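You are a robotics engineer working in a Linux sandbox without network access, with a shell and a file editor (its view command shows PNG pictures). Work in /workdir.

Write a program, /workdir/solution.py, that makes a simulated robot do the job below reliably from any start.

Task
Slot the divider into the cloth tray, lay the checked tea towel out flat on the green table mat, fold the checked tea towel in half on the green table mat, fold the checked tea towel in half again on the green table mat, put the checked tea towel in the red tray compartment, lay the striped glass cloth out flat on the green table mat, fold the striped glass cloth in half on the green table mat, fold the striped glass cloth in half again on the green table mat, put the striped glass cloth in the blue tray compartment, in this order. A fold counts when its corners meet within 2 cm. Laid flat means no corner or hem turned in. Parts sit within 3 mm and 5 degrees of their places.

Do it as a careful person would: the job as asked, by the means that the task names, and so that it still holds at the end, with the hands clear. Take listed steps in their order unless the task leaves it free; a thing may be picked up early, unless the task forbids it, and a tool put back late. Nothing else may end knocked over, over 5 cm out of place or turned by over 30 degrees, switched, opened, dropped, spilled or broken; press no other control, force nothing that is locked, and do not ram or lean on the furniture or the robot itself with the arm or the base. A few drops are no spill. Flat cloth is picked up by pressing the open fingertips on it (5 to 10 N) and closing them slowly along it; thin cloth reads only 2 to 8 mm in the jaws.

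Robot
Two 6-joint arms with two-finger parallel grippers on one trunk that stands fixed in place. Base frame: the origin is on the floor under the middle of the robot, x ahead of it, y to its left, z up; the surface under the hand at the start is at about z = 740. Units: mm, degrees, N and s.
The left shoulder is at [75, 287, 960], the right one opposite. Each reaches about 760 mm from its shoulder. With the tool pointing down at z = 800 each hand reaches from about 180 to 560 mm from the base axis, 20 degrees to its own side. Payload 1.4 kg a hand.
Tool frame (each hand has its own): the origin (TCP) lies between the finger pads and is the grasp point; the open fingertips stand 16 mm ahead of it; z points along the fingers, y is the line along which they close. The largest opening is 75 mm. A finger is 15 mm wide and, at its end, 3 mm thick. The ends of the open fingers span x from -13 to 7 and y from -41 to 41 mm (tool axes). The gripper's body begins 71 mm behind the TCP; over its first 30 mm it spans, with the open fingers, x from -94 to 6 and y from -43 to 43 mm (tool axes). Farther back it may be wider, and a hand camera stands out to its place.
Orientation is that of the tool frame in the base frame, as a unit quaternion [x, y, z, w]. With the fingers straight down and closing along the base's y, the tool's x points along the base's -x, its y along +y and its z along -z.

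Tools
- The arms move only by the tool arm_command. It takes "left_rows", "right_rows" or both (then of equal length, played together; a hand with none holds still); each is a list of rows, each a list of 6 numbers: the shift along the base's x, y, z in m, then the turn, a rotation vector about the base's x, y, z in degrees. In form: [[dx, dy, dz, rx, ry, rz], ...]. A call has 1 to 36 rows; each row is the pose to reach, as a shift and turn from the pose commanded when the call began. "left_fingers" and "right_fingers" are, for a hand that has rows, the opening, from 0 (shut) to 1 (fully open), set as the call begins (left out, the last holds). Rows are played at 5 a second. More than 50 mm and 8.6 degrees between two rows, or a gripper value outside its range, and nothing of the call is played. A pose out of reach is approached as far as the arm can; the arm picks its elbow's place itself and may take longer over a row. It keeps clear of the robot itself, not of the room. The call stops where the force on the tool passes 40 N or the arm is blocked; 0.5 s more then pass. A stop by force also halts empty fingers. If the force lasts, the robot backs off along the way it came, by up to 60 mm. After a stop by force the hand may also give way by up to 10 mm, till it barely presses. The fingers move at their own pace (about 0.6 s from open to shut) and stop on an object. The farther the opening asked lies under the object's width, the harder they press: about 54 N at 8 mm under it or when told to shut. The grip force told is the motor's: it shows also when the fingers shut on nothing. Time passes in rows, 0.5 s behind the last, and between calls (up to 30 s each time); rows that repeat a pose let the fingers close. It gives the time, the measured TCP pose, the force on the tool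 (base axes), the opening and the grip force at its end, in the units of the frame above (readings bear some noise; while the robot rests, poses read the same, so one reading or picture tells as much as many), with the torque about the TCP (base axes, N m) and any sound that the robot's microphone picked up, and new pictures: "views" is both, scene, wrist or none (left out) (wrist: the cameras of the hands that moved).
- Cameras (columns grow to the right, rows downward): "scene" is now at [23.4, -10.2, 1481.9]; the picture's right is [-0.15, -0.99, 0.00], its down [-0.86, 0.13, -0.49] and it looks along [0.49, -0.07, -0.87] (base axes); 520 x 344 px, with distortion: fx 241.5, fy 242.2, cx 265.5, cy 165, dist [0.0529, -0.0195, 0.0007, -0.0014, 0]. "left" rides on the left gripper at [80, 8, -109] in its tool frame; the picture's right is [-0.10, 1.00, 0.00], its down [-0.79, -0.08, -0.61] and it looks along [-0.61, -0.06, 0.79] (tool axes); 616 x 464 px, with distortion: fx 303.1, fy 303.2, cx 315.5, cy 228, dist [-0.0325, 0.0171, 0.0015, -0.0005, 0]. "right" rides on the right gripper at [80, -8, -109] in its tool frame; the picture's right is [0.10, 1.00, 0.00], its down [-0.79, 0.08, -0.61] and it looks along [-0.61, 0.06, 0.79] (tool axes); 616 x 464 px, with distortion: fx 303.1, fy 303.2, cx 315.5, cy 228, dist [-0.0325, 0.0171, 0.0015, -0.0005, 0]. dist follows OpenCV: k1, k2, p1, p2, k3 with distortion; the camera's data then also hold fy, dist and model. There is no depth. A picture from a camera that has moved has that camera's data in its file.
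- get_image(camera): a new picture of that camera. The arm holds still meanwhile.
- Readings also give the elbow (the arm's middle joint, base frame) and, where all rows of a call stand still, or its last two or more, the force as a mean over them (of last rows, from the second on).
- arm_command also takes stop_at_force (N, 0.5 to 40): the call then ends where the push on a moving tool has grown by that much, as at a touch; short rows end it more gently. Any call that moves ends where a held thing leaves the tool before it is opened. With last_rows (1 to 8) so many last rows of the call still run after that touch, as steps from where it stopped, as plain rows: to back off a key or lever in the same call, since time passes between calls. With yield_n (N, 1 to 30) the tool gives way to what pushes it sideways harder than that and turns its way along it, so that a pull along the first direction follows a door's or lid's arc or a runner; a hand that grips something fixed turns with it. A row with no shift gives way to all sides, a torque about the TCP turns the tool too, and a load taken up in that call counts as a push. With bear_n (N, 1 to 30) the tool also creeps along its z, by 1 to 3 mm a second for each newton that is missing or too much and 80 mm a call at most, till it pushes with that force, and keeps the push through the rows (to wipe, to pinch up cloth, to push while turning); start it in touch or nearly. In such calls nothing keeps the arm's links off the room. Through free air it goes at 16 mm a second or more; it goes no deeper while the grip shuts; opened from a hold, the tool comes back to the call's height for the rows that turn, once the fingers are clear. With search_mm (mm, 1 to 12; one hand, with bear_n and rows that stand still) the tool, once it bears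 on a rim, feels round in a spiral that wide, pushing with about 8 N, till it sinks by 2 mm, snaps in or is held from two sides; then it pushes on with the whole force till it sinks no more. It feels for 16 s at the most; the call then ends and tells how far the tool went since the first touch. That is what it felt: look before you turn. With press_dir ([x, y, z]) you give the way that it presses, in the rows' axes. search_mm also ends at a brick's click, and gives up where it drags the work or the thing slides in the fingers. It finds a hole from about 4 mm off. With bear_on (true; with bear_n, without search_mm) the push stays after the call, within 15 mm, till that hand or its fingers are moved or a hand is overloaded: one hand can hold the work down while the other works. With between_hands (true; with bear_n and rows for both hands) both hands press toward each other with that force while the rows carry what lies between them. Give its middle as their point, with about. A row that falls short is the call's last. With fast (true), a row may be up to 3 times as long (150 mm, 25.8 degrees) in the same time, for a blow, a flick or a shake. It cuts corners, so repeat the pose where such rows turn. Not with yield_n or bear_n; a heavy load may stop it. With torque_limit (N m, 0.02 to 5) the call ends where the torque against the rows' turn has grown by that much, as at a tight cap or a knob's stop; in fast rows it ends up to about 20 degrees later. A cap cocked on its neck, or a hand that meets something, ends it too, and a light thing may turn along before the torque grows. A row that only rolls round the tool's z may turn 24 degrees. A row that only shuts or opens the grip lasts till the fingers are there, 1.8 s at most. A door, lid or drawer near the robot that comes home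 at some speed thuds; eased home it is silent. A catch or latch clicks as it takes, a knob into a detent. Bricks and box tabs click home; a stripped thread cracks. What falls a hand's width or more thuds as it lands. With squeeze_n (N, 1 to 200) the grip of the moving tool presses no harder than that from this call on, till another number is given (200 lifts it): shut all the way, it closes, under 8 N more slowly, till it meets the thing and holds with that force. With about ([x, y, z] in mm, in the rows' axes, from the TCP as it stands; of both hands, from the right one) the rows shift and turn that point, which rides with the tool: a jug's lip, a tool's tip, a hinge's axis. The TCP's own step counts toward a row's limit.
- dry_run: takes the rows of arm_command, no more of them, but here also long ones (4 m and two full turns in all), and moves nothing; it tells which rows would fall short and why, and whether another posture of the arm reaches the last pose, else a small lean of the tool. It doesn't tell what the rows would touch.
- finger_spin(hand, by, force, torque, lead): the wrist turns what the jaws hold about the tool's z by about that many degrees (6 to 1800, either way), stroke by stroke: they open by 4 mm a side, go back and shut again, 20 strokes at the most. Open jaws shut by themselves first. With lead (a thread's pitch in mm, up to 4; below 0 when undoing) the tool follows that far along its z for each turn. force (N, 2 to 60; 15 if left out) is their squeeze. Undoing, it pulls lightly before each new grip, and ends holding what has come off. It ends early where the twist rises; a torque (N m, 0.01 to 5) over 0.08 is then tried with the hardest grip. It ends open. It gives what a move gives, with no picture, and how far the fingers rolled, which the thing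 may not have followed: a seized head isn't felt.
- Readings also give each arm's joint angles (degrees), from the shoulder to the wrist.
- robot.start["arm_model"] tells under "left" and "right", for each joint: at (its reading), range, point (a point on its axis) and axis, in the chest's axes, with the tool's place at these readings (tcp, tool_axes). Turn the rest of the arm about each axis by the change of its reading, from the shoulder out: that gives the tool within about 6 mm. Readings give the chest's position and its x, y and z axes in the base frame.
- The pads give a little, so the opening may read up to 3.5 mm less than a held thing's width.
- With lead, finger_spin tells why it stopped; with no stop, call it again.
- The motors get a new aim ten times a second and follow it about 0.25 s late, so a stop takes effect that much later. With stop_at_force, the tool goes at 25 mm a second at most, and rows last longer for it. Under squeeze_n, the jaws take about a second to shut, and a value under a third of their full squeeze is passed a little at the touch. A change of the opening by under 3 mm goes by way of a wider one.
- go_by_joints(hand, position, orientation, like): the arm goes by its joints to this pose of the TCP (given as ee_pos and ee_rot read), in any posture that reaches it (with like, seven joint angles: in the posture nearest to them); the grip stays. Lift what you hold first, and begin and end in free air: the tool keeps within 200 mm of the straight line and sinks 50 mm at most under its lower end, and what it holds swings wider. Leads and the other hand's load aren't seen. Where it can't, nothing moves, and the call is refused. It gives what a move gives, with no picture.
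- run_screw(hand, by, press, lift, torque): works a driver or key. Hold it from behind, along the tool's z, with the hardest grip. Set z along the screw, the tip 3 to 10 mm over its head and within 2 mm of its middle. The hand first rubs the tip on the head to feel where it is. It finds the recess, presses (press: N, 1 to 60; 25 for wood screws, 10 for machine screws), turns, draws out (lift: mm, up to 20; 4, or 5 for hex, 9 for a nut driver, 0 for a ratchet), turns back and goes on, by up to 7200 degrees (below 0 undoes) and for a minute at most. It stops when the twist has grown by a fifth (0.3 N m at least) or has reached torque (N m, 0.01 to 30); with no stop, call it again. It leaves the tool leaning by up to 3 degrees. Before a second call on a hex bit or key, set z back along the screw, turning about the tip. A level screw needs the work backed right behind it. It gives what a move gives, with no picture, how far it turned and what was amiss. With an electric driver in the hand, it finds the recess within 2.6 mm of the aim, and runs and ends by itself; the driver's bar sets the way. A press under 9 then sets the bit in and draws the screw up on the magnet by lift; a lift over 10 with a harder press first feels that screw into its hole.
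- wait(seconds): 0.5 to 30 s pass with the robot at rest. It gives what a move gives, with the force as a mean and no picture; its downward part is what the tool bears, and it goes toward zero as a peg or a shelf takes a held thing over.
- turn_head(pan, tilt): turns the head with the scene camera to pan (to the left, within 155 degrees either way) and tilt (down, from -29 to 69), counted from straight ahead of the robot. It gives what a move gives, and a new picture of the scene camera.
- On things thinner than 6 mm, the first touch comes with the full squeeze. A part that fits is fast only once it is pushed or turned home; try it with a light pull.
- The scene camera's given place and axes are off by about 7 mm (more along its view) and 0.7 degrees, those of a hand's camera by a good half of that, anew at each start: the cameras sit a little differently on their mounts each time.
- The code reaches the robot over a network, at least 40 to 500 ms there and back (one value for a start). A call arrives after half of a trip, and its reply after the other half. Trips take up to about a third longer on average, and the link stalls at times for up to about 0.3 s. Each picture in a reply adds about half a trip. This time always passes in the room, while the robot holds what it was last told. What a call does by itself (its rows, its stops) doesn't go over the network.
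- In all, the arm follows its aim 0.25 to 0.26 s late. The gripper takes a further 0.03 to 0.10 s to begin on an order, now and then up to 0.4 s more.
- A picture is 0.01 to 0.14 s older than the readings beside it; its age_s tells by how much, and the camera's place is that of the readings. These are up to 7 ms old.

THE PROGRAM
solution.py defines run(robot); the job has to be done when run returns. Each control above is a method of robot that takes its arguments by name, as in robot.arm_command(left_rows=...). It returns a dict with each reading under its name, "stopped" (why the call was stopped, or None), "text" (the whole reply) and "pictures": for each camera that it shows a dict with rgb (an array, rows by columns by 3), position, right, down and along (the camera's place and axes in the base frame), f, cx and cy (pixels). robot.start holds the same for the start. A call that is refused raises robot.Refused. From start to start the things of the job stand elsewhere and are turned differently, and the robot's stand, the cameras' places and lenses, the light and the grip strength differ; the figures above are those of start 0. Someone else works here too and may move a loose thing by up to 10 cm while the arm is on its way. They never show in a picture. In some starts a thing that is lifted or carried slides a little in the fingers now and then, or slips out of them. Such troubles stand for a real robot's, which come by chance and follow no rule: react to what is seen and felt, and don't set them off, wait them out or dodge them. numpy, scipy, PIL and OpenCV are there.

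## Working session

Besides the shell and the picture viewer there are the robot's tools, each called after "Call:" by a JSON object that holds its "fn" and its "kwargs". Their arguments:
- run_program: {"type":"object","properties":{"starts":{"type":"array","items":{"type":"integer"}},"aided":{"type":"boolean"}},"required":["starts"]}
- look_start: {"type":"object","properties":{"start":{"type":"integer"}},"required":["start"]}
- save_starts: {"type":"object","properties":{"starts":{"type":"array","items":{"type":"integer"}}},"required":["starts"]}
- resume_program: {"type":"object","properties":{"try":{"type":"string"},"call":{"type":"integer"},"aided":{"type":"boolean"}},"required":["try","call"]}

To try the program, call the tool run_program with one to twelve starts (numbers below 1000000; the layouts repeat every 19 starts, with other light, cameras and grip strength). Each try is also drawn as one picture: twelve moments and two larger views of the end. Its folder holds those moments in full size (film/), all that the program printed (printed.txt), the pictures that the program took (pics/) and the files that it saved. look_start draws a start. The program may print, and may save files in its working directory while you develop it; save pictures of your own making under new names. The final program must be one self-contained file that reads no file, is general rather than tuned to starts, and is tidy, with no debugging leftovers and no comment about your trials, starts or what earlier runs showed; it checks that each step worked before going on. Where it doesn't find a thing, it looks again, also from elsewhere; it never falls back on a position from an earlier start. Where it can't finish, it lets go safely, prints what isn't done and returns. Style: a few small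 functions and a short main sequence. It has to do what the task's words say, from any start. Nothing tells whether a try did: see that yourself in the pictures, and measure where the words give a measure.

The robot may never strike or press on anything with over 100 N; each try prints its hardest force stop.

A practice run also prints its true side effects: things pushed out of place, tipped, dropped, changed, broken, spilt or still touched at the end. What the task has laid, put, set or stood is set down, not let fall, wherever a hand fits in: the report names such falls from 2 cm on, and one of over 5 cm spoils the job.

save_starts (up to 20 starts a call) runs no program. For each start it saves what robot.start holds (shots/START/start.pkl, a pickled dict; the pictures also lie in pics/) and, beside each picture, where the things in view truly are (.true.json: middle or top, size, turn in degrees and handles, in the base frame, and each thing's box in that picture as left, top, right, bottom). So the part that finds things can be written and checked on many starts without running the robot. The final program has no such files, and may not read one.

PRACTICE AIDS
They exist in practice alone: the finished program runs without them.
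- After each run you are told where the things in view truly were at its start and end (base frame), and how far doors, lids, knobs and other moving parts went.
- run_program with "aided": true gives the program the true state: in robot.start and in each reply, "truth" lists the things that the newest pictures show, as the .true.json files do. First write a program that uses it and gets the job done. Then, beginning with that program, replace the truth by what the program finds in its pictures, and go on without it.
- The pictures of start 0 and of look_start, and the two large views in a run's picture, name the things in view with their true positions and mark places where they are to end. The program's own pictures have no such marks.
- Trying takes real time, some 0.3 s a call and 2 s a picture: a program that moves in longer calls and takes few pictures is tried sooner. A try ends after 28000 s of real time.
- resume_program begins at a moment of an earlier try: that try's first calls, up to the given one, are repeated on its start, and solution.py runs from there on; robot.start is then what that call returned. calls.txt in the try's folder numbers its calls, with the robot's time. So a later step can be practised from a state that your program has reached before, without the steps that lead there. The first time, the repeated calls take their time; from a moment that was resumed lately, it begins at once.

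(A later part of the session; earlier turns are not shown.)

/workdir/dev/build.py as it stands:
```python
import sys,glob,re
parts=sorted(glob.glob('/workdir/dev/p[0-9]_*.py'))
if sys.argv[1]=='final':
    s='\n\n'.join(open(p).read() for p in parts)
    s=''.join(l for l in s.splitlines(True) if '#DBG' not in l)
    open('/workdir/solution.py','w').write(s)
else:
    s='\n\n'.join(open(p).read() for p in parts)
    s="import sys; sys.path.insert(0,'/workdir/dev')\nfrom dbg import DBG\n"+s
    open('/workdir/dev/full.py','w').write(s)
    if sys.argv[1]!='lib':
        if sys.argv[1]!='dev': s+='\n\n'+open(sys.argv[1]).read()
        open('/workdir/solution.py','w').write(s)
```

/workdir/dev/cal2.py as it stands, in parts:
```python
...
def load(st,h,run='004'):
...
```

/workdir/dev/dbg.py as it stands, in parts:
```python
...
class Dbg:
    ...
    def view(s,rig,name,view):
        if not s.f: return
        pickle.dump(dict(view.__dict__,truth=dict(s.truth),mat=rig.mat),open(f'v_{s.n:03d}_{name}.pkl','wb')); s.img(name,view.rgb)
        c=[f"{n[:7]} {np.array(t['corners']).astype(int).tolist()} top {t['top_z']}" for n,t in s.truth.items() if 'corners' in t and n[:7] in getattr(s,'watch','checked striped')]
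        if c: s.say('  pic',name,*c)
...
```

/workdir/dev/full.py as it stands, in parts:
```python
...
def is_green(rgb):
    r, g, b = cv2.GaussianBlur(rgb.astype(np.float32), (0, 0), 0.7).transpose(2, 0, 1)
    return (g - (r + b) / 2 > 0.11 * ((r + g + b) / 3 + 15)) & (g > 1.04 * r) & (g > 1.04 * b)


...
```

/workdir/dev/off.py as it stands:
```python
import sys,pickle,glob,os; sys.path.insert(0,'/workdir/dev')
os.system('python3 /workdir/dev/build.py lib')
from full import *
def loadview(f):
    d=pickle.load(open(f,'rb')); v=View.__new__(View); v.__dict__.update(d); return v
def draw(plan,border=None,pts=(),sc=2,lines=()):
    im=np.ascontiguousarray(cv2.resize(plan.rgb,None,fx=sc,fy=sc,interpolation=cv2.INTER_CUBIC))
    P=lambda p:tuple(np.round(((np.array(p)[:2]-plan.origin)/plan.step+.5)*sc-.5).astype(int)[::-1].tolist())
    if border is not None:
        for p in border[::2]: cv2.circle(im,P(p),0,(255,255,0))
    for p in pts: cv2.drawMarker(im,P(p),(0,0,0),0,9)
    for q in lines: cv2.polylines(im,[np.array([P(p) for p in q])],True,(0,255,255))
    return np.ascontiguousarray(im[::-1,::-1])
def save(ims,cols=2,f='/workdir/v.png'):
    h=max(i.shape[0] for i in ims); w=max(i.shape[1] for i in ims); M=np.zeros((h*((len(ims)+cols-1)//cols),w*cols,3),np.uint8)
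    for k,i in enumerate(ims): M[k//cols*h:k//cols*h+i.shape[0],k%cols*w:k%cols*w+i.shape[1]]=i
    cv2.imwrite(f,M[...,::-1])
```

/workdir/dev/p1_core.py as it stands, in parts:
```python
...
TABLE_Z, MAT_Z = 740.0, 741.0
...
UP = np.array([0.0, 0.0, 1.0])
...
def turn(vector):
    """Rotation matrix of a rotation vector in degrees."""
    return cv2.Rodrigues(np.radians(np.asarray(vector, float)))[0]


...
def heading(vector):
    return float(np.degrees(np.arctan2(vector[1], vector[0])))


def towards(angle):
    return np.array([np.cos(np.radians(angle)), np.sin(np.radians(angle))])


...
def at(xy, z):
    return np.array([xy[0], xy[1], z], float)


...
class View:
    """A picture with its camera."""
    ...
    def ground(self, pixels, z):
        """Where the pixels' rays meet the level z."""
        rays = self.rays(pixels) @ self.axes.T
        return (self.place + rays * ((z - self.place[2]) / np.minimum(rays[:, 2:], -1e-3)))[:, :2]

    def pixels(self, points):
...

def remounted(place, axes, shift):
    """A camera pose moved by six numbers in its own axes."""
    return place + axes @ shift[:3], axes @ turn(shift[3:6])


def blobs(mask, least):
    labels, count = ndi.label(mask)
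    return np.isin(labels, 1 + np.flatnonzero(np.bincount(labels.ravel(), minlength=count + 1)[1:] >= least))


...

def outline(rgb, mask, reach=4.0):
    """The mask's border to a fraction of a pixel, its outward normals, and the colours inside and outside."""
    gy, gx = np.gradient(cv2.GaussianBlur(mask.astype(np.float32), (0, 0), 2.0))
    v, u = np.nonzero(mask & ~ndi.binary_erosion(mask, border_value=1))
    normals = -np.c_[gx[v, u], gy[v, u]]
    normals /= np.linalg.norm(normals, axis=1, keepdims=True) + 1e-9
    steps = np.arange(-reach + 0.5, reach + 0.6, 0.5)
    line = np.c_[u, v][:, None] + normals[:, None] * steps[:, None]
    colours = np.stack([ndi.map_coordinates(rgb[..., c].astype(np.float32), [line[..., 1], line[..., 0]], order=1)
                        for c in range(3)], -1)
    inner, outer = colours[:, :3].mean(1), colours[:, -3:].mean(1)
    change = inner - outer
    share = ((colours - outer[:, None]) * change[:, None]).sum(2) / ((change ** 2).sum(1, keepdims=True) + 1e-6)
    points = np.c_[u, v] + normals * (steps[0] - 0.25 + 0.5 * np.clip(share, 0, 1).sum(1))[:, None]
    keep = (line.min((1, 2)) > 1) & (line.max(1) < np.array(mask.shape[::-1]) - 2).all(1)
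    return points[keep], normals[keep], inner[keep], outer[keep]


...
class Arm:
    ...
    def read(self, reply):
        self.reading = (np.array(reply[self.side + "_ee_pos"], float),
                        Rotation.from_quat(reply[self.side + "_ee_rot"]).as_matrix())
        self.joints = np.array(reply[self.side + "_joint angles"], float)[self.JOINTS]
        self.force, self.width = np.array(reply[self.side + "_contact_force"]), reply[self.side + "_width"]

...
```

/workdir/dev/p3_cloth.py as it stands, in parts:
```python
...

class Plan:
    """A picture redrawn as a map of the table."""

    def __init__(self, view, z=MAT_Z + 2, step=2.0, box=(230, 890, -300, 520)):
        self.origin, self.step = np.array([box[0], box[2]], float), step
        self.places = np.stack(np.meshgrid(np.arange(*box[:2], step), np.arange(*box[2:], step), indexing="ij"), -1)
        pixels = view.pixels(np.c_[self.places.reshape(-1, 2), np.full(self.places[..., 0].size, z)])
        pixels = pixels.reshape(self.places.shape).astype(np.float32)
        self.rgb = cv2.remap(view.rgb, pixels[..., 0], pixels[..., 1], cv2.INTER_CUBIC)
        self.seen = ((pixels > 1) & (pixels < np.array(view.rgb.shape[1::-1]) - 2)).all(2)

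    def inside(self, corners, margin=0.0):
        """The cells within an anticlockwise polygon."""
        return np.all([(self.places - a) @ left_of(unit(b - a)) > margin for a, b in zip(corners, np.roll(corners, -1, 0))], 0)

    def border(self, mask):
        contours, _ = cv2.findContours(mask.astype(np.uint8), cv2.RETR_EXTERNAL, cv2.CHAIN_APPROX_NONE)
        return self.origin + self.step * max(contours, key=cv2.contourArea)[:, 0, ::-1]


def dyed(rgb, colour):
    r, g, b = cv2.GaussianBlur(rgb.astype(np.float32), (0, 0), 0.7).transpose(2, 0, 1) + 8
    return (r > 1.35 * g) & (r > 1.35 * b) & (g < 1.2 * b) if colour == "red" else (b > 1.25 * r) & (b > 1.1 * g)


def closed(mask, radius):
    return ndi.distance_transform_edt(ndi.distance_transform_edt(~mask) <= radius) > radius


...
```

View /workdir/v.png

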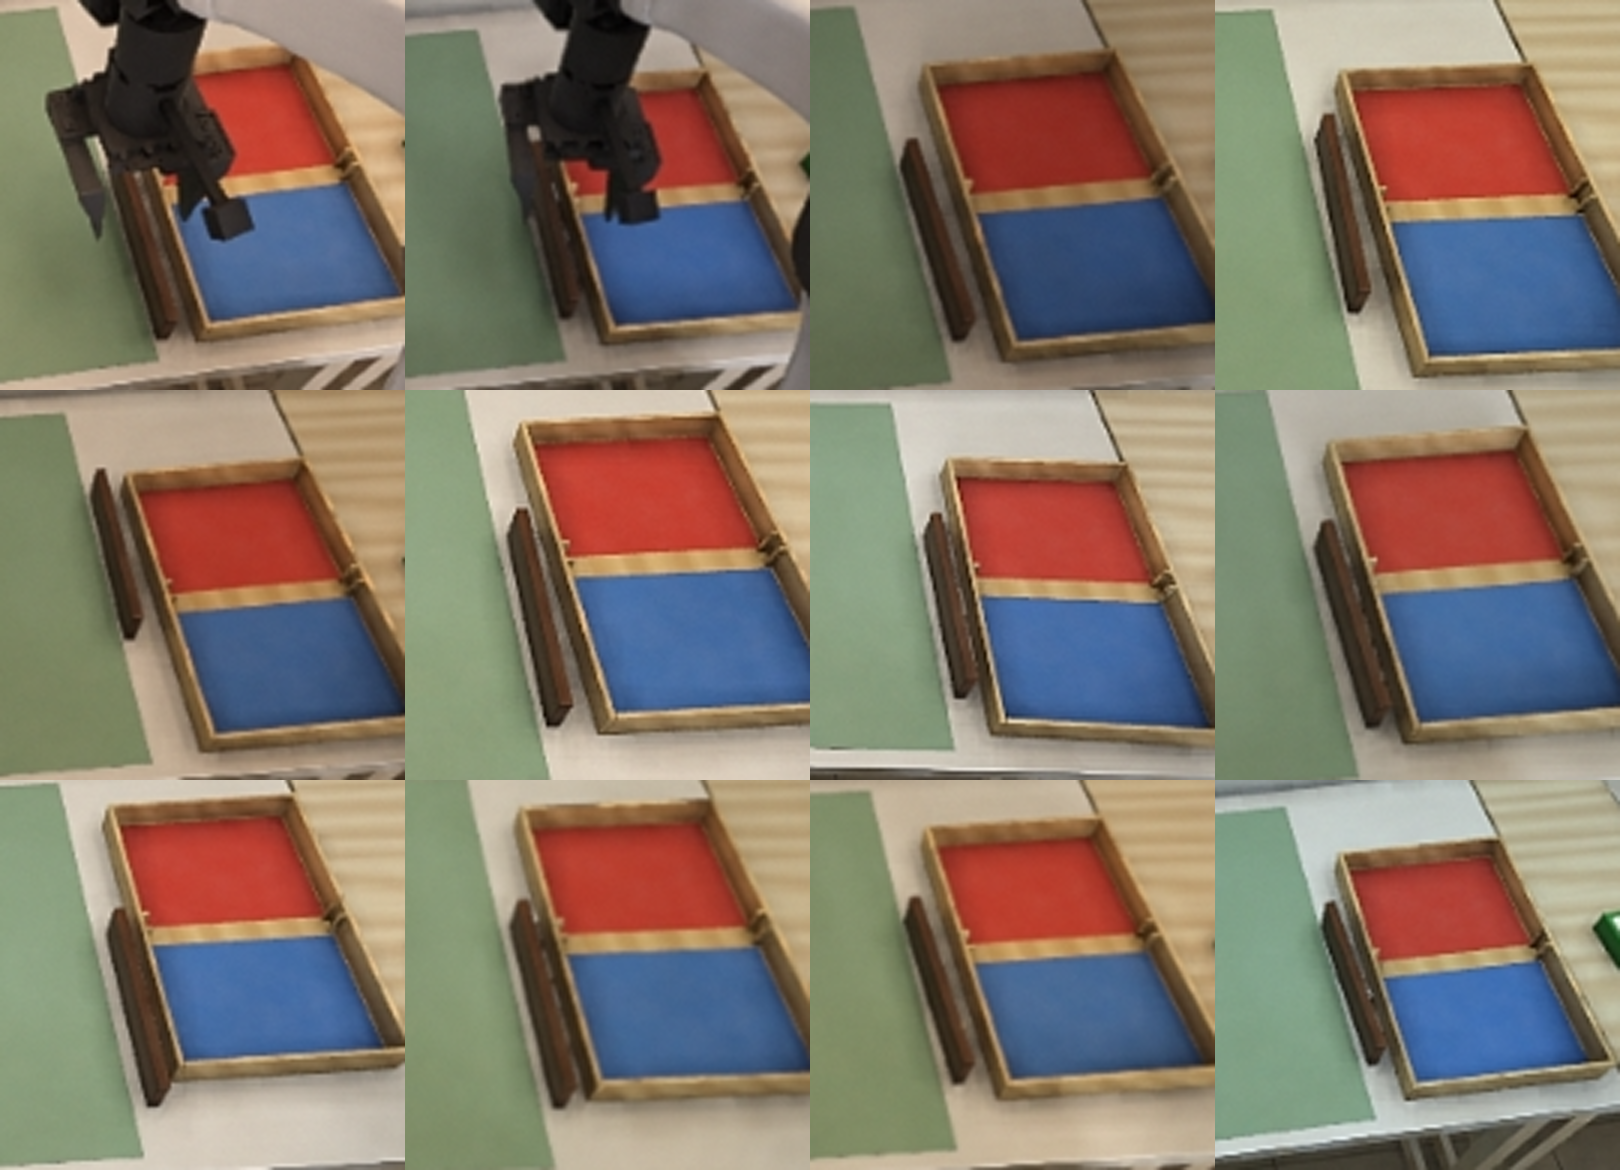

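```bash
cd /workdir; python3 - <<'EOF'
s=open('dev/p3_cloth.py').read()
a=s.index('class Plan:'); b=s.index('def closed(')
plan=s[a:b]; open('dev/p3_cloth.py','w').write(s[:a]+s[b:])
c=open('dev/p1_core.py').read()
k=c.index('def remounted(')
c=c[:k]+plan[:plan.index('def dyed(')]+c[k:]
k=c.index('def outline(')
c=c[:k]+plan[plan.index('def dyed('):]+c[k:]
open('dev/p1_core.py','w').write(c)
EOF
cat > dev/p2_divider.py <<'EOF'
# ---------------------------------------------------------------- tray and divider

FLOOR_Z, RIM_Z = 746.0, 780.0
TRAY_INSIDE = (378.0, 238.0)
FLOOR_SIZE, FLOOR_AT = (173.0, 234.0), {"red": 100.5, "blue": -100.5}
DIVIDER = np.array([236.0, 14.0, 52.0])
BOX = np.array([[x, y, z] for x in (-0.5, 0.5) for y in (-0.5, 0.5) for z in (-0.5, 0.5)])


def beyond(view, rays, corners):
    """By about how many pixels the rays pass outside the convex body with these corners."""
    local = (corners - view.place) @ view.axes
    planes = np.cross(local[:, None], local).reshape(-1, 3)
    planes = planes[((planes @ local.T).max(1) < 1e-3) & planes.any(1)]
    return 300 * (rays @ planes.T / np.hypot(planes[:, 0], planes[:, 1])).max(1)


def fit_pose(misfit, pose, spread):
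    """The pose near the given one that fits best, and the share of the points that agree with it."""
    x = np.zeros(6)
    for scale in (12, 4, 1):
        x = least_squares(lambda x: np.r_[misfit(*remounted(*pose, x * spread)), x], x,
                          loss="cauchy", f_scale=scale, max_nfev=15).x
    pose = remounted(*pose, x * spread)
    return pose, np.mean(np.abs(misfit(*pose)) < 1.5)


def thinned(points, count=250):
    return points[::len(points) // count + 1]


def fit_tray(view, guess, colours=("red", "blue")):
    """The tray's pose (middle of its floor) from the borders of its coloured floors, or None."""
    rays = {}
    for colour in colours:
        points, _, inner, outer = outline(view.rgb, blobs(ndi.binary_opening(dyed(view.rgb, colour, 1.9), iterations=2), 300))
        near = np.linalg.norm(view.ground(points, FLOOR_Z) - (guess[0] + guess[1][:, 0] * FLOOR_AT[colour])[:2], axis=1) < 175 \
            if len(points) else []
        if np.sum(near) < 40:
            return None
        rays[colour] = view.rays(thinned(points[near & (outer[:, 0] > 1.2 * outer[:, 2])]))

    def misfit(place, axes):
        rim = place + (BOX[::2] * [*TRAY_INSIDE, 0] + UP * (RIM_Z - FLOOR_Z)) @ axes.T
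        floors = {c: place + (BOX[::2] * [*FLOOR_SIZE, 0] + [FLOOR_AT[c], 0, 0]) @ axes.T for c in rays}
        return np.concatenate([np.maximum(beyond(view, rays[c], floors[c]), beyond(view, rays[c], rim)) for c in rays])

    pose, share = fit_pose(misfit, guess, np.array([10, 10, 0, 0, 0, 4]))
    DBG.say("tray", pose[0], heading(pose[1][:, 0]), share)  #DBG
    return pose if share > 0.45 else None


def spot_tray(view, yaw, colours=("red", "blue")):
    plan, middles = Plan(view, FLOOR_Z, box=(250, 890, -640, -100)), []
    for colour in colours:
        plain = ndi.distance_transform_edt(dyed(plan.rgb, colour, 1.9) & plan.seen) * plan.step > 35
        if not plain.any():
            return None
        middles.append(plan.places[plain].mean(0))
    yaw = heading(middles[0] - middles[1]) if len(middles) == 2 else yaw
    middle = np.mean([m - FLOOR_AT[c] * towards(yaw) for c, m in zip(colours, middles)], 0)
    return fit_tray(view, (at(middle, FLOOR_Z), turn([0, 0, yaw])), colours)


def is_dark_wood(rgb):
    r, g, b = cv2.GaussianBlur(rgb.astype(np.float32), (0, 0), 0.8).transpose(2, 0, 1) + 2
    return (g < 0.42 * np.percentile(g, 93)) & (r > 1.22 * g) & (r < 2.1 * g) & (r > 1.45 * b) & (g < 1.75 * b)


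def fit_divider(view, guess, spread):
    """The divider's pose (its middle) from its dark outline, or None."""
    mask = blobs(ndi.binary_opening(is_dark_wood(view.rgb)), 60)
    points, _, inner, outer = outline(view.rgb, mask, 3.0)
    if len(points) < 40:
        return None
    rays = view.rays(points)
    near = np.abs(beyond(view, rays, guess[0] + BOX * DIVIDER @ guess[1].T)) < 300 * 16 / np.linalg.norm(guess[0] - view.place) + 4
    rays = thinned(rays[near & (outer[:, 1] > 1.3 * inner[:, 1])])
    if len(rays) < 40:
        return None
    pose, share = fit_pose(lambda place, axes: beyond(view, rays, place + BOX * DIVIDER @ axes.T), guess, np.array(spread))
    DBG.say("divider", pose[0], heading(pose[1][:, 0]), pose[1][2, :2] * 57.3, share, len(rays))  #DBG
    DBG.rays = rays  #DBG
    return pose if share > 0.5 else None


def spot_divider(view):
    z = TABLE_Z + DIVIDER[2] / 2
    plan = Plan(view, z, 3.0, (280, 880, -600, 200))
    dark = (is_dark_wood(view.rgb)[..., None] * np.uint8([1, 1, 1]) * 255)
    dark = Plan(view.showing(dark), z, 3.0, (280, 880, -600, 200)).rgb[..., 0] / 255.0 * plan.seen
    cells, best = np.stack(np.mgrid[-52:53, -52:53], -1) * plan.step, (0.45, None, None)
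    for yaw in range(-90, 90, 3):
        along, across = np.abs(cells @ towards(yaw)), np.abs(cells @ towards(yaw + 90))
        bar, ring = (along < 125) & (across < 13), (along < 150) & (across < 30)
        score = cv2.filter2D(dark, -1, bar / bar.sum() - 0.5 * (ring & ~bar) / (ring & ~bar).sum())
        if score.max() > best[0]:
            best = score.max(), plan.places.reshape(-1, 2)[score.argmax()], yaw
    DBG.say("bar", best)  #DBG
    return None if best[1] is None else fit_divider(view, (at(best[1], z), turn([0, 0, best[2]])), [8, 8, 0, 0, 0, 3])
EOF
python3 - <<'EOF'
c=open('/workdir/dev/p1_core.py').read()
c=c.replace('''def dyed(rgb, colour):''','''def dyed(rgb, colour, depth=1.35):''').replace("return (r > 1.35 * g) & (r > 1.35 * b) & (g < 1.2 * b) if colour","return (r > depth * g) & (g < 1.35 * b) if colour")
c=c.replace('''        pixels = pixels.reshape(self.places.shape).astype(np.float32)
        self.rgb = cv2.remap(view.rgb, pixels[..., 0], pixels[..., 1], cv2.INTER_CUBIC)
        self.seen = ((pixels > 1) & (pixels < np.array(view.rgb.shape[1::-1]) - 2)).all(2)
''','''        self.pixels = pixels.reshape(self.places.shape).astype(np.float32)
        self.seen = ((self.pixels > 1) & (self.pixels < np.array(view.rgb.shape[1::-1]) - 2)).all(2)
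        self.rgb = self.redraw(view.rgb)

    def redraw(self, image):
        return cv2.remap(image, self.pixels, None, cv2.INTER_CUBIC)
''')
open('/workdir/dev/p1_core.py','w').write(c)
s=open('/workdir/dev/p2_divider.py').read()
a=s.index("    dark = (is_dark"); b=s.index("    cells, best")
s=s[:a]+"    dark = plan.redraw(is_dark_wood(view.rgb).astype(np.float32))\n"+s[b:]
open('/workdir/dev/p2_divider.py','w').write(s)
EOF
cat > /tmp/t.py <<'EOF'
exec(open('/workdir/dev/off.py').read())
import json,io
ims=[]; DBG.say=lambda *a:print('    ',*[np.round(x,2) if isinstance(x,float) else x for x in a],end='')
for s in range(19):
    st=pickle.load(open(f'shots/{s}/start.pkl','rb')); v=View(st['pictures']['scene'])
    t={x['name']:x for x in json.load(open(glob.glob(f'shots/{s}/pics/*scene.true.json')[0]))['things']}
    print('\n',s,t['cloth tray']['centre'][:2],t['cloth tray']['yaw']+90,t['tray divider']['centre'][:2],t['tray divider']['yaw'],end='')
    tr=spot_tray(v,0); d=spot_divider(v)
    im=v.rgb.copy(); im[is_dark_wood(im)]=(255,0,255); im[dyed(v.rgb,'red',1.9)]//=2;im[dyed(v.rgb,'blue',1.9)]//=2
    u,w=v.pixels([[500,-330,760]])[0].astype(int)
    ims.append(cv2.resize(im[w-65:w+65,u-60:u+75],None,fx=2,fy=2,interpolation=cv2.INTER_NEAREST))
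save(ims,5)
EOF
time python3 /tmp/t.py
```

```text
 0 [504.0, -421.0] 0.0 [436.0, -261.0] 0.0     tray [ 517.  -421.7  746. ] 0.65 0.86     bar (np.float32(0.7285148), array([ 439., -291.]), 0)     divider [ 438.3 -277.9  766. ] 6.33 [0. 0.] 0.31 118
 1 [502.0, -422.0] -1.0 [465.0, -266.0] -3.0     tray [ 498.8 -420.2  746. ] 0.04 0.92     bar (np.float32(0.72188026), array([ 469., -285.]), 0)     divider [ 445.3 -285.9  766. ] -0.34 [0. 0.] 0.63 92
 2 [505.0, -430.0] 0.0 [456.0, -264.0] 2.0     tray [ 506.2 -415.4  746. ] 0.79 0.91     bar (np.float32(0.80853266), array([ 463., -255.]), 3)     divider [ 455.1 -251.9  766. ] 2.5 [0. 0.] 0.5 229
 3 [505.0, -430.0] 0.0 [501.0, -266.0] -2.0     tray [ 489.6 -419.9  746. ] -0.6 0.75     bar (np.float32(0.61665094), array([ 493., -264.]), -3)     divider [ 486.3 -259.   766. ] -3.02 [0. 0.] 1.0 75
 4 [499.0, -427.0] 1.0 [570.0, -261.0] -1.0     tray [ 488.1 -421.9  746. ] 0.67 0.82     bar (np.float32(0.7719489), array([ 562., -261.]), 0)     divider [ 548.2 -262.7  766. ] 3.7 [0. 0.] 0.38 185
 5 [537.0, -426.0] 1.0 [466.0, -266.0] -1.0     tray [ 536.5 -426.8  746. ] 0.7 0.99     bar (np.float32(0.6646483), array([ 481., -273.]), -3)     divider [ 476.4 -274.6  766. ] 0.45 [0. 0.] 0.35 176
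 6 [505.0, -422.0] -1.0 [475.0, -267.0] 0.0     tray [ 507.2 -420.8  746. ] -1.91 0.98     bar (np.float32(0.794795), array([ 484., -282.]), 0)     divider [ 475.8 -284.   766. ] -1.57 [0. 0.] 0.74 69
 7 [523.0, -425.0] 1.0 [465.0, -271.0] 2.0     tray [ 520.7 -416.   746. ] 1.12 0.88     bar (np.float32(0.6876379), array([ 466., -279.]), 3)     divider [ 458.  -276.3  766. ] 6.68 [0. 0.] 0.64 42
 8 [573.0, -420.0] 0.0 [467.0, -271.0] 0.0     tray [ 573.8 -411.6  746. ] 0.4 0.9     bar (np.float32(0.8898045), array([ 475., -279.]), 0)     divider [ 483.6 -277.7  766. ] 0.61 [0. 0.] 0.73 86
 9 [559.0, -422.0] 0.0 [475.0, -267.0] 0.0     tray [ 557.1 -425.6  746. ] 0.23 0.96     bar (np.float32(0.80273056), array([ 481., -282.]), 0)     divider [ 486.6 -285.5  766. ] 1.42 [0. 0.] 0.55 100
 10 [544.0, -428.0] 1.0 [487.0, -264.0] 3.0     tray [ 546.1 -418.7  746. ] 0.22 0.76     bar (np.float32(0.7636655), array([ 493., -261.]), 0)     divider [ 490.8 -255.8  766. ] 2.37 [0. 0.] 0.74 127
 11 [507.0, -418.0] -1.0 [485.0, -262.0] 2.0     tray [ 525.9 -419.3  746. ] 0.49 0.98     bar (np.float32(0.5480479), array([ 604., -534.]), 0)     divider [ 606.7 -520.1  766. ] -0.32 [0. 0.] 0.57 46
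 12 [505.0, -430.0] 0.0 [456.0, -270.0] 3.0     tray [ 501.9 -420.   746. ] 0.17 0.96     bar (np.float32(0.74711365), array([ 577., -534.]), 0)     divider [ 580.7 -521.7  766. ] -0.55 [0. 0.] 0.69 55
 13 [534.0, -419.0] -1.0 [475.0, -267.0] 0.0     tray [ 542.9 -412.5  746. ] -1.36 0.96     bar (np.float32(0.8792804), array([ 493., -276.]), 0)     divider [ 485.7 -271.3  766. ] 2.82 [0. 0.] 0.56 80
 14 [529.0, -422.0] -2.0 [475.0, -267.0] 0.0     tray [ 537.3 -431.5  746. ] -1.77 0.92     bar (np.float32(0.7814842), array([ 481., -285.]), 3)     divider [ 480.6 -281.6  766. ] 4.07 [0. 0.] 0.48 130
 15 [518.0, -425.0] 1.0 [455.0, -270.0] 1.0     tray [ 517.9 -422.5  746. ] 1.93 0.93     bar (np.float32(0.79562116), array([ 454., -270.]), 0)     divider [ 451.5 -269.3  766. ] 2.2 [0. 0.] 0.59 158
 16 [505.0, -430.0] 0.0 [450.0, -275.0] 1.0     bar (np.float32(0.78437585), array([ 463., -273.]), 0)     divider [ 459.4 -279.7  766. ] 6.46 [0. 0.] 0.4 164
 17 [505.0, -430.0] 0.0 [423.0, -267.0] -1.0     tray [ 502.5 -437.7  746. ] -0.25 0.94     bar (np.float32(0.531503), array([ 607., -552.]), -3)
 18 [505.0, -430.0] 0.0 [538.0, -266.0] -1.0     tray [ 507.5 -428.3  746. ] 0.44 0.99     bar (np.float32(0.67749584), array([ 550., -270.]), -3)     divider [ 541.1 -264.7  766. ] -1.57 [0. 0.] 0.64 135
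real	0m12.082s
user	0m11.342s
sys	0m0.693s
```

View /workdir/v.png

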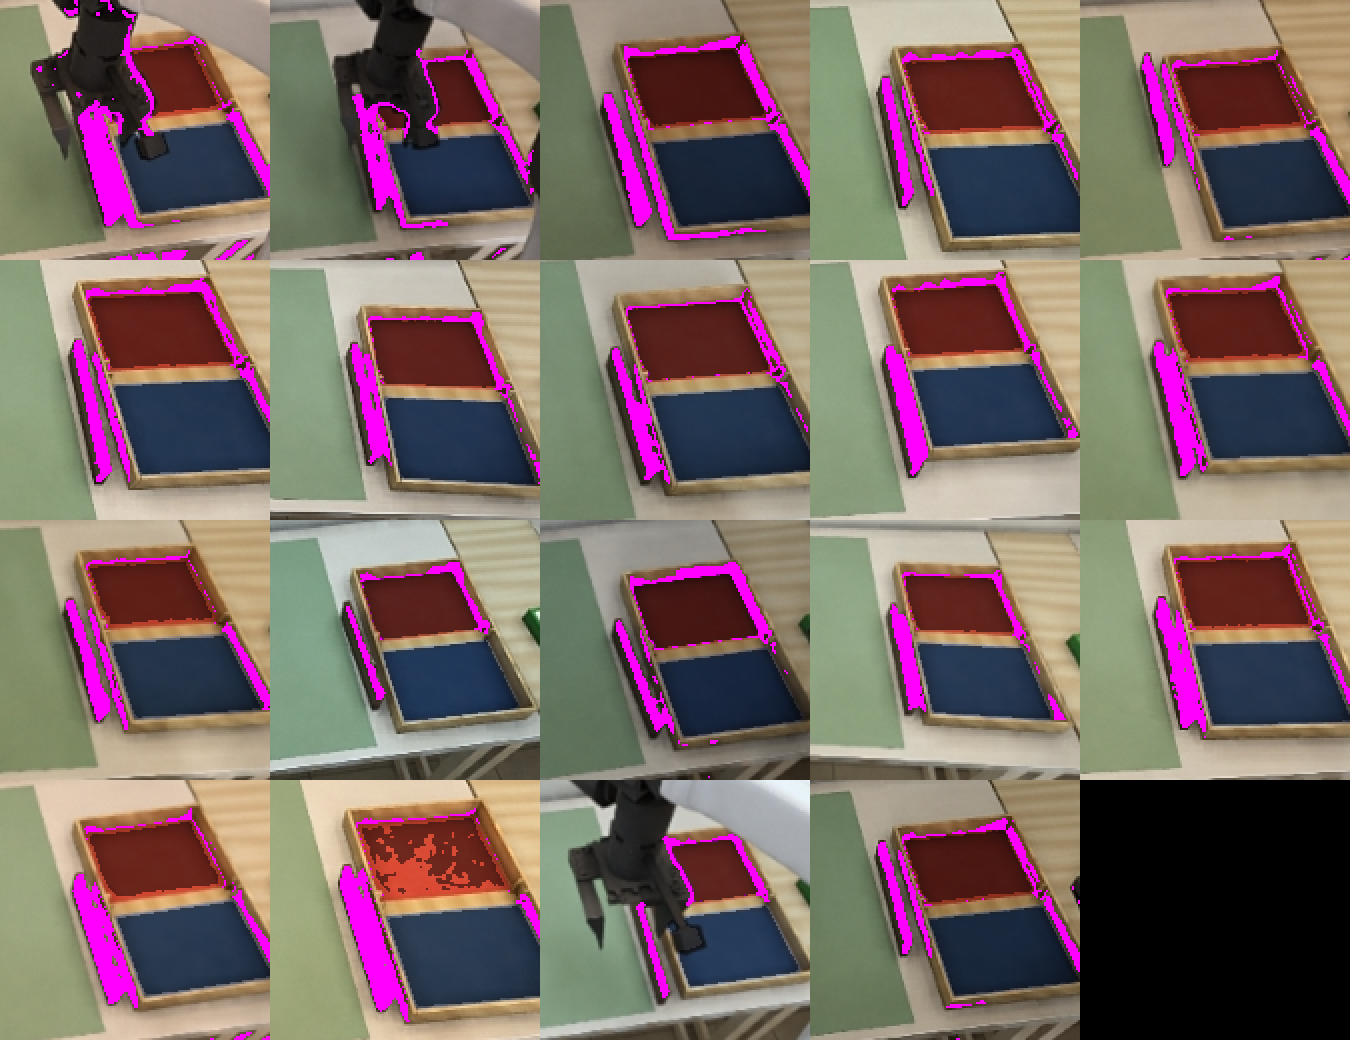

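```bash
cd /workdir; cat > /tmp/t.py <<'EOF'
exec(open('/workdir/dev/off.py').read())
def white(view):
    points, normals, inner, outer = outline(view.rgb, blobs(ndi.binary_opening(is_green(view.rgb), iterations=2), 600),6)
    table = (outer.min(1) > 0.9 * inner[:, 1]) & (np.ptp(outer, axis=1) < 0.33 * outer.max(1))
    return np.median(outer[table],0), np.median(inner[table],0)
ims=[]
for s in (2,7,8,9,11,12,13,16):
    st=pickle.load(open(f'shots/{s}/start.pkl','rb')); v=View(st['pictures']['scene']); w,m=white(v)
    n=np.clip(v.rgb*(190/w),0,255); print(s,w,m*190/w,[white(View(st['pictures'][k]))[0] for k in('left','right')])
    u,y=v.pixels([[480,-270,766]])[0].astype(int)
    print(n[y,u-8:u+16].astype(int).T)
    f=cv2.GaussianBlur(n,(0,0),.8)+2; r,g,b=f.transpose(2,0,1)
    h=np.clip(128+300*np.log(r*b/g/g),0,255)
    for im in (n,np.dstack([h]*3)): ims.append(cv2.resize(im[y-55:y+45,u-30:u+90].astype(np.uint8),None,fx=3,fy=3,interpolation=cv2.INTER_NEAREST))
save(ims,4)
EOF
python3 /tmp/t.py
```

```text
2 [152.  140.2 126.2] [117.4 141.5 119. ] [array([170.2, 160.2, 144.5], dtype=float32), array([164. , 154.8, 141.8], dtype=float32)]
[[ 46  53  52  53  67  79  81  79  98  99 101  98  84  61  67  72  77 114 161 124  87  82  79  81]
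 [ 40  47  44  42  51  59  58  60  86  92  94  93  78  52  58  60  60  96 142 108  78  82  85  88]
 [ 31  37  34  31  39  46  45  49  79  87  91  90  72  40  45  43  39  69 120  96  82  99 108 115]]
7 [174.6 169.4 157.9] [123.1 146.9 124.9] [array([234.5, 227.4, 211.7], dtype=float32), array([196.2, 189.4, 174.7], dtype=float32)]
[[145 148 129  64  45  57  60  56  56  75  85  83  82  68  52  54  56  52  72 183 173 100  67  64]
 [145 146 127  60  41  52  53  49  45  58  65  61  63  56  43  47  48  40  57 168 164 109  93  98]
 [142 144 125  54  32  43  44  39  33  46  51  49  52  45  33  36  37  25  32 146 158 131 139 157]]
8 [205.2 196.9 183. ] [124.1 149.8 127.5] [array([223.5, 217. , 205. ], dtype=float32), array([238. , 228.2, 209.1], dtype=float32)]
[[153 152 149 119  51  56  64  62  62  72  80  76  75  69  62  59  73 148 127  70  58  60  61  61]
 [155 150 147 115  46  49  55  51  48  52  55  52  54  50  44  40  54 135 128  84  84  92  95  95]
 [150 147 145 112  37  39  47  42  36  38  40  36  39  36  30  23  32 121 133 117 136 150 154 155]]
9 [193.9 183.7 163. ] [123.1 145.6 122.2] [array([203.6, 198.2, 180.4], dtype=float32), array([191.9, 186.2, 167.8], dtype=float32)]
[[113 135 156 156 120  66  52  60  59  62  71  77  77  79  90  78  50  51  51  70 125 139 103  68]
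 [130 144 160 156 117  62  47  53  51  49  52  53  53  58  75  68  41  41  39  54 110 130 108  88]
 [113 134 157 156 115  53  37  44  39  36  38  38  38  47  69  61  31  29  22  31  90 125 129 134]]
11 [172.2 179.6 178.6] [136.6 165.3 139.2] [array([196.6, 193.2, 181.4], dtype=float32), array([207.5, 201. , 190.4], dtype=float32)]
[[100 102 144 114  36  50  55  55  66  92  90 115 163  68  68  66  97 166 107  63  63  63  66  70]
 [121 119 153 117  37  48  49  46  49  67  66  97 149  61  59  53  83 155 113  90 100 102 106 112]
 [101 102 141 109  28  38  38  31  34  51  52  86 140  51  45  36  61 143 129 135 160 168 172 179]]
12 [148.3 144.4 136.4] [120.8 148.6 126. ] [array([188.8, 177.9, 167.9], dtype=float32), array([199.3, 191.3, 179.5], dtype=float32)]
[[144 126  70  43  51  52  52  65  84  85  88 101  99  82  53  57  57  74 156 175 156 153 162 164]
 [147 126  67  39  46  46  43  49  64  64  69  89  93  78  48  49  46  59 136 153 135 135 147 151]
 [146 125  64  32  39  37  33  39  52  51  59  83  91  75  41  40  30  33 104 121 107 115 135 143]]
13 [204.1 198.8 186.3] [130.3 153.5 129.5] [array([180.4, 178.8, 171.5], dtype=float32), array([203.1, 201.7, 190.2], dtype=float32)]
[[116 144 159 126  53  56  62  61  73  80  84  84  66  57  69 117 118  76  63  63  67  70  70  71]
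 [129 150 159 124  49  52  55  49  55  58  63  66  50  44  57 108 121  94  91  95 101 104 106 107]
 [112 139 153 118  38  40  42  36  41  42  45  50  35  28  39  99 132 128 140 150 158 162 165 167]]
16 [233.2 212.3 184. ] [126.2 148.9 126.6] [array([237. , 227.2, 209.4], dtype=float32), array([231.2, 208.9, 180.1], dtype=float32)]
[[152 154 143 111  44  52  61  59  57  63  82  88  83  82  77  73  64  66  64  61 104 159 124  74]
 [149 151 141 108  35  43  53  50  46  46  59  61  58  60  62  62  52  53  51  44  87 149 126  90]
 [144 147 138 104  22  32  42  38  34  32  44  46  42  47  51  51  39  40  36  23  65 139 133 120]]
```

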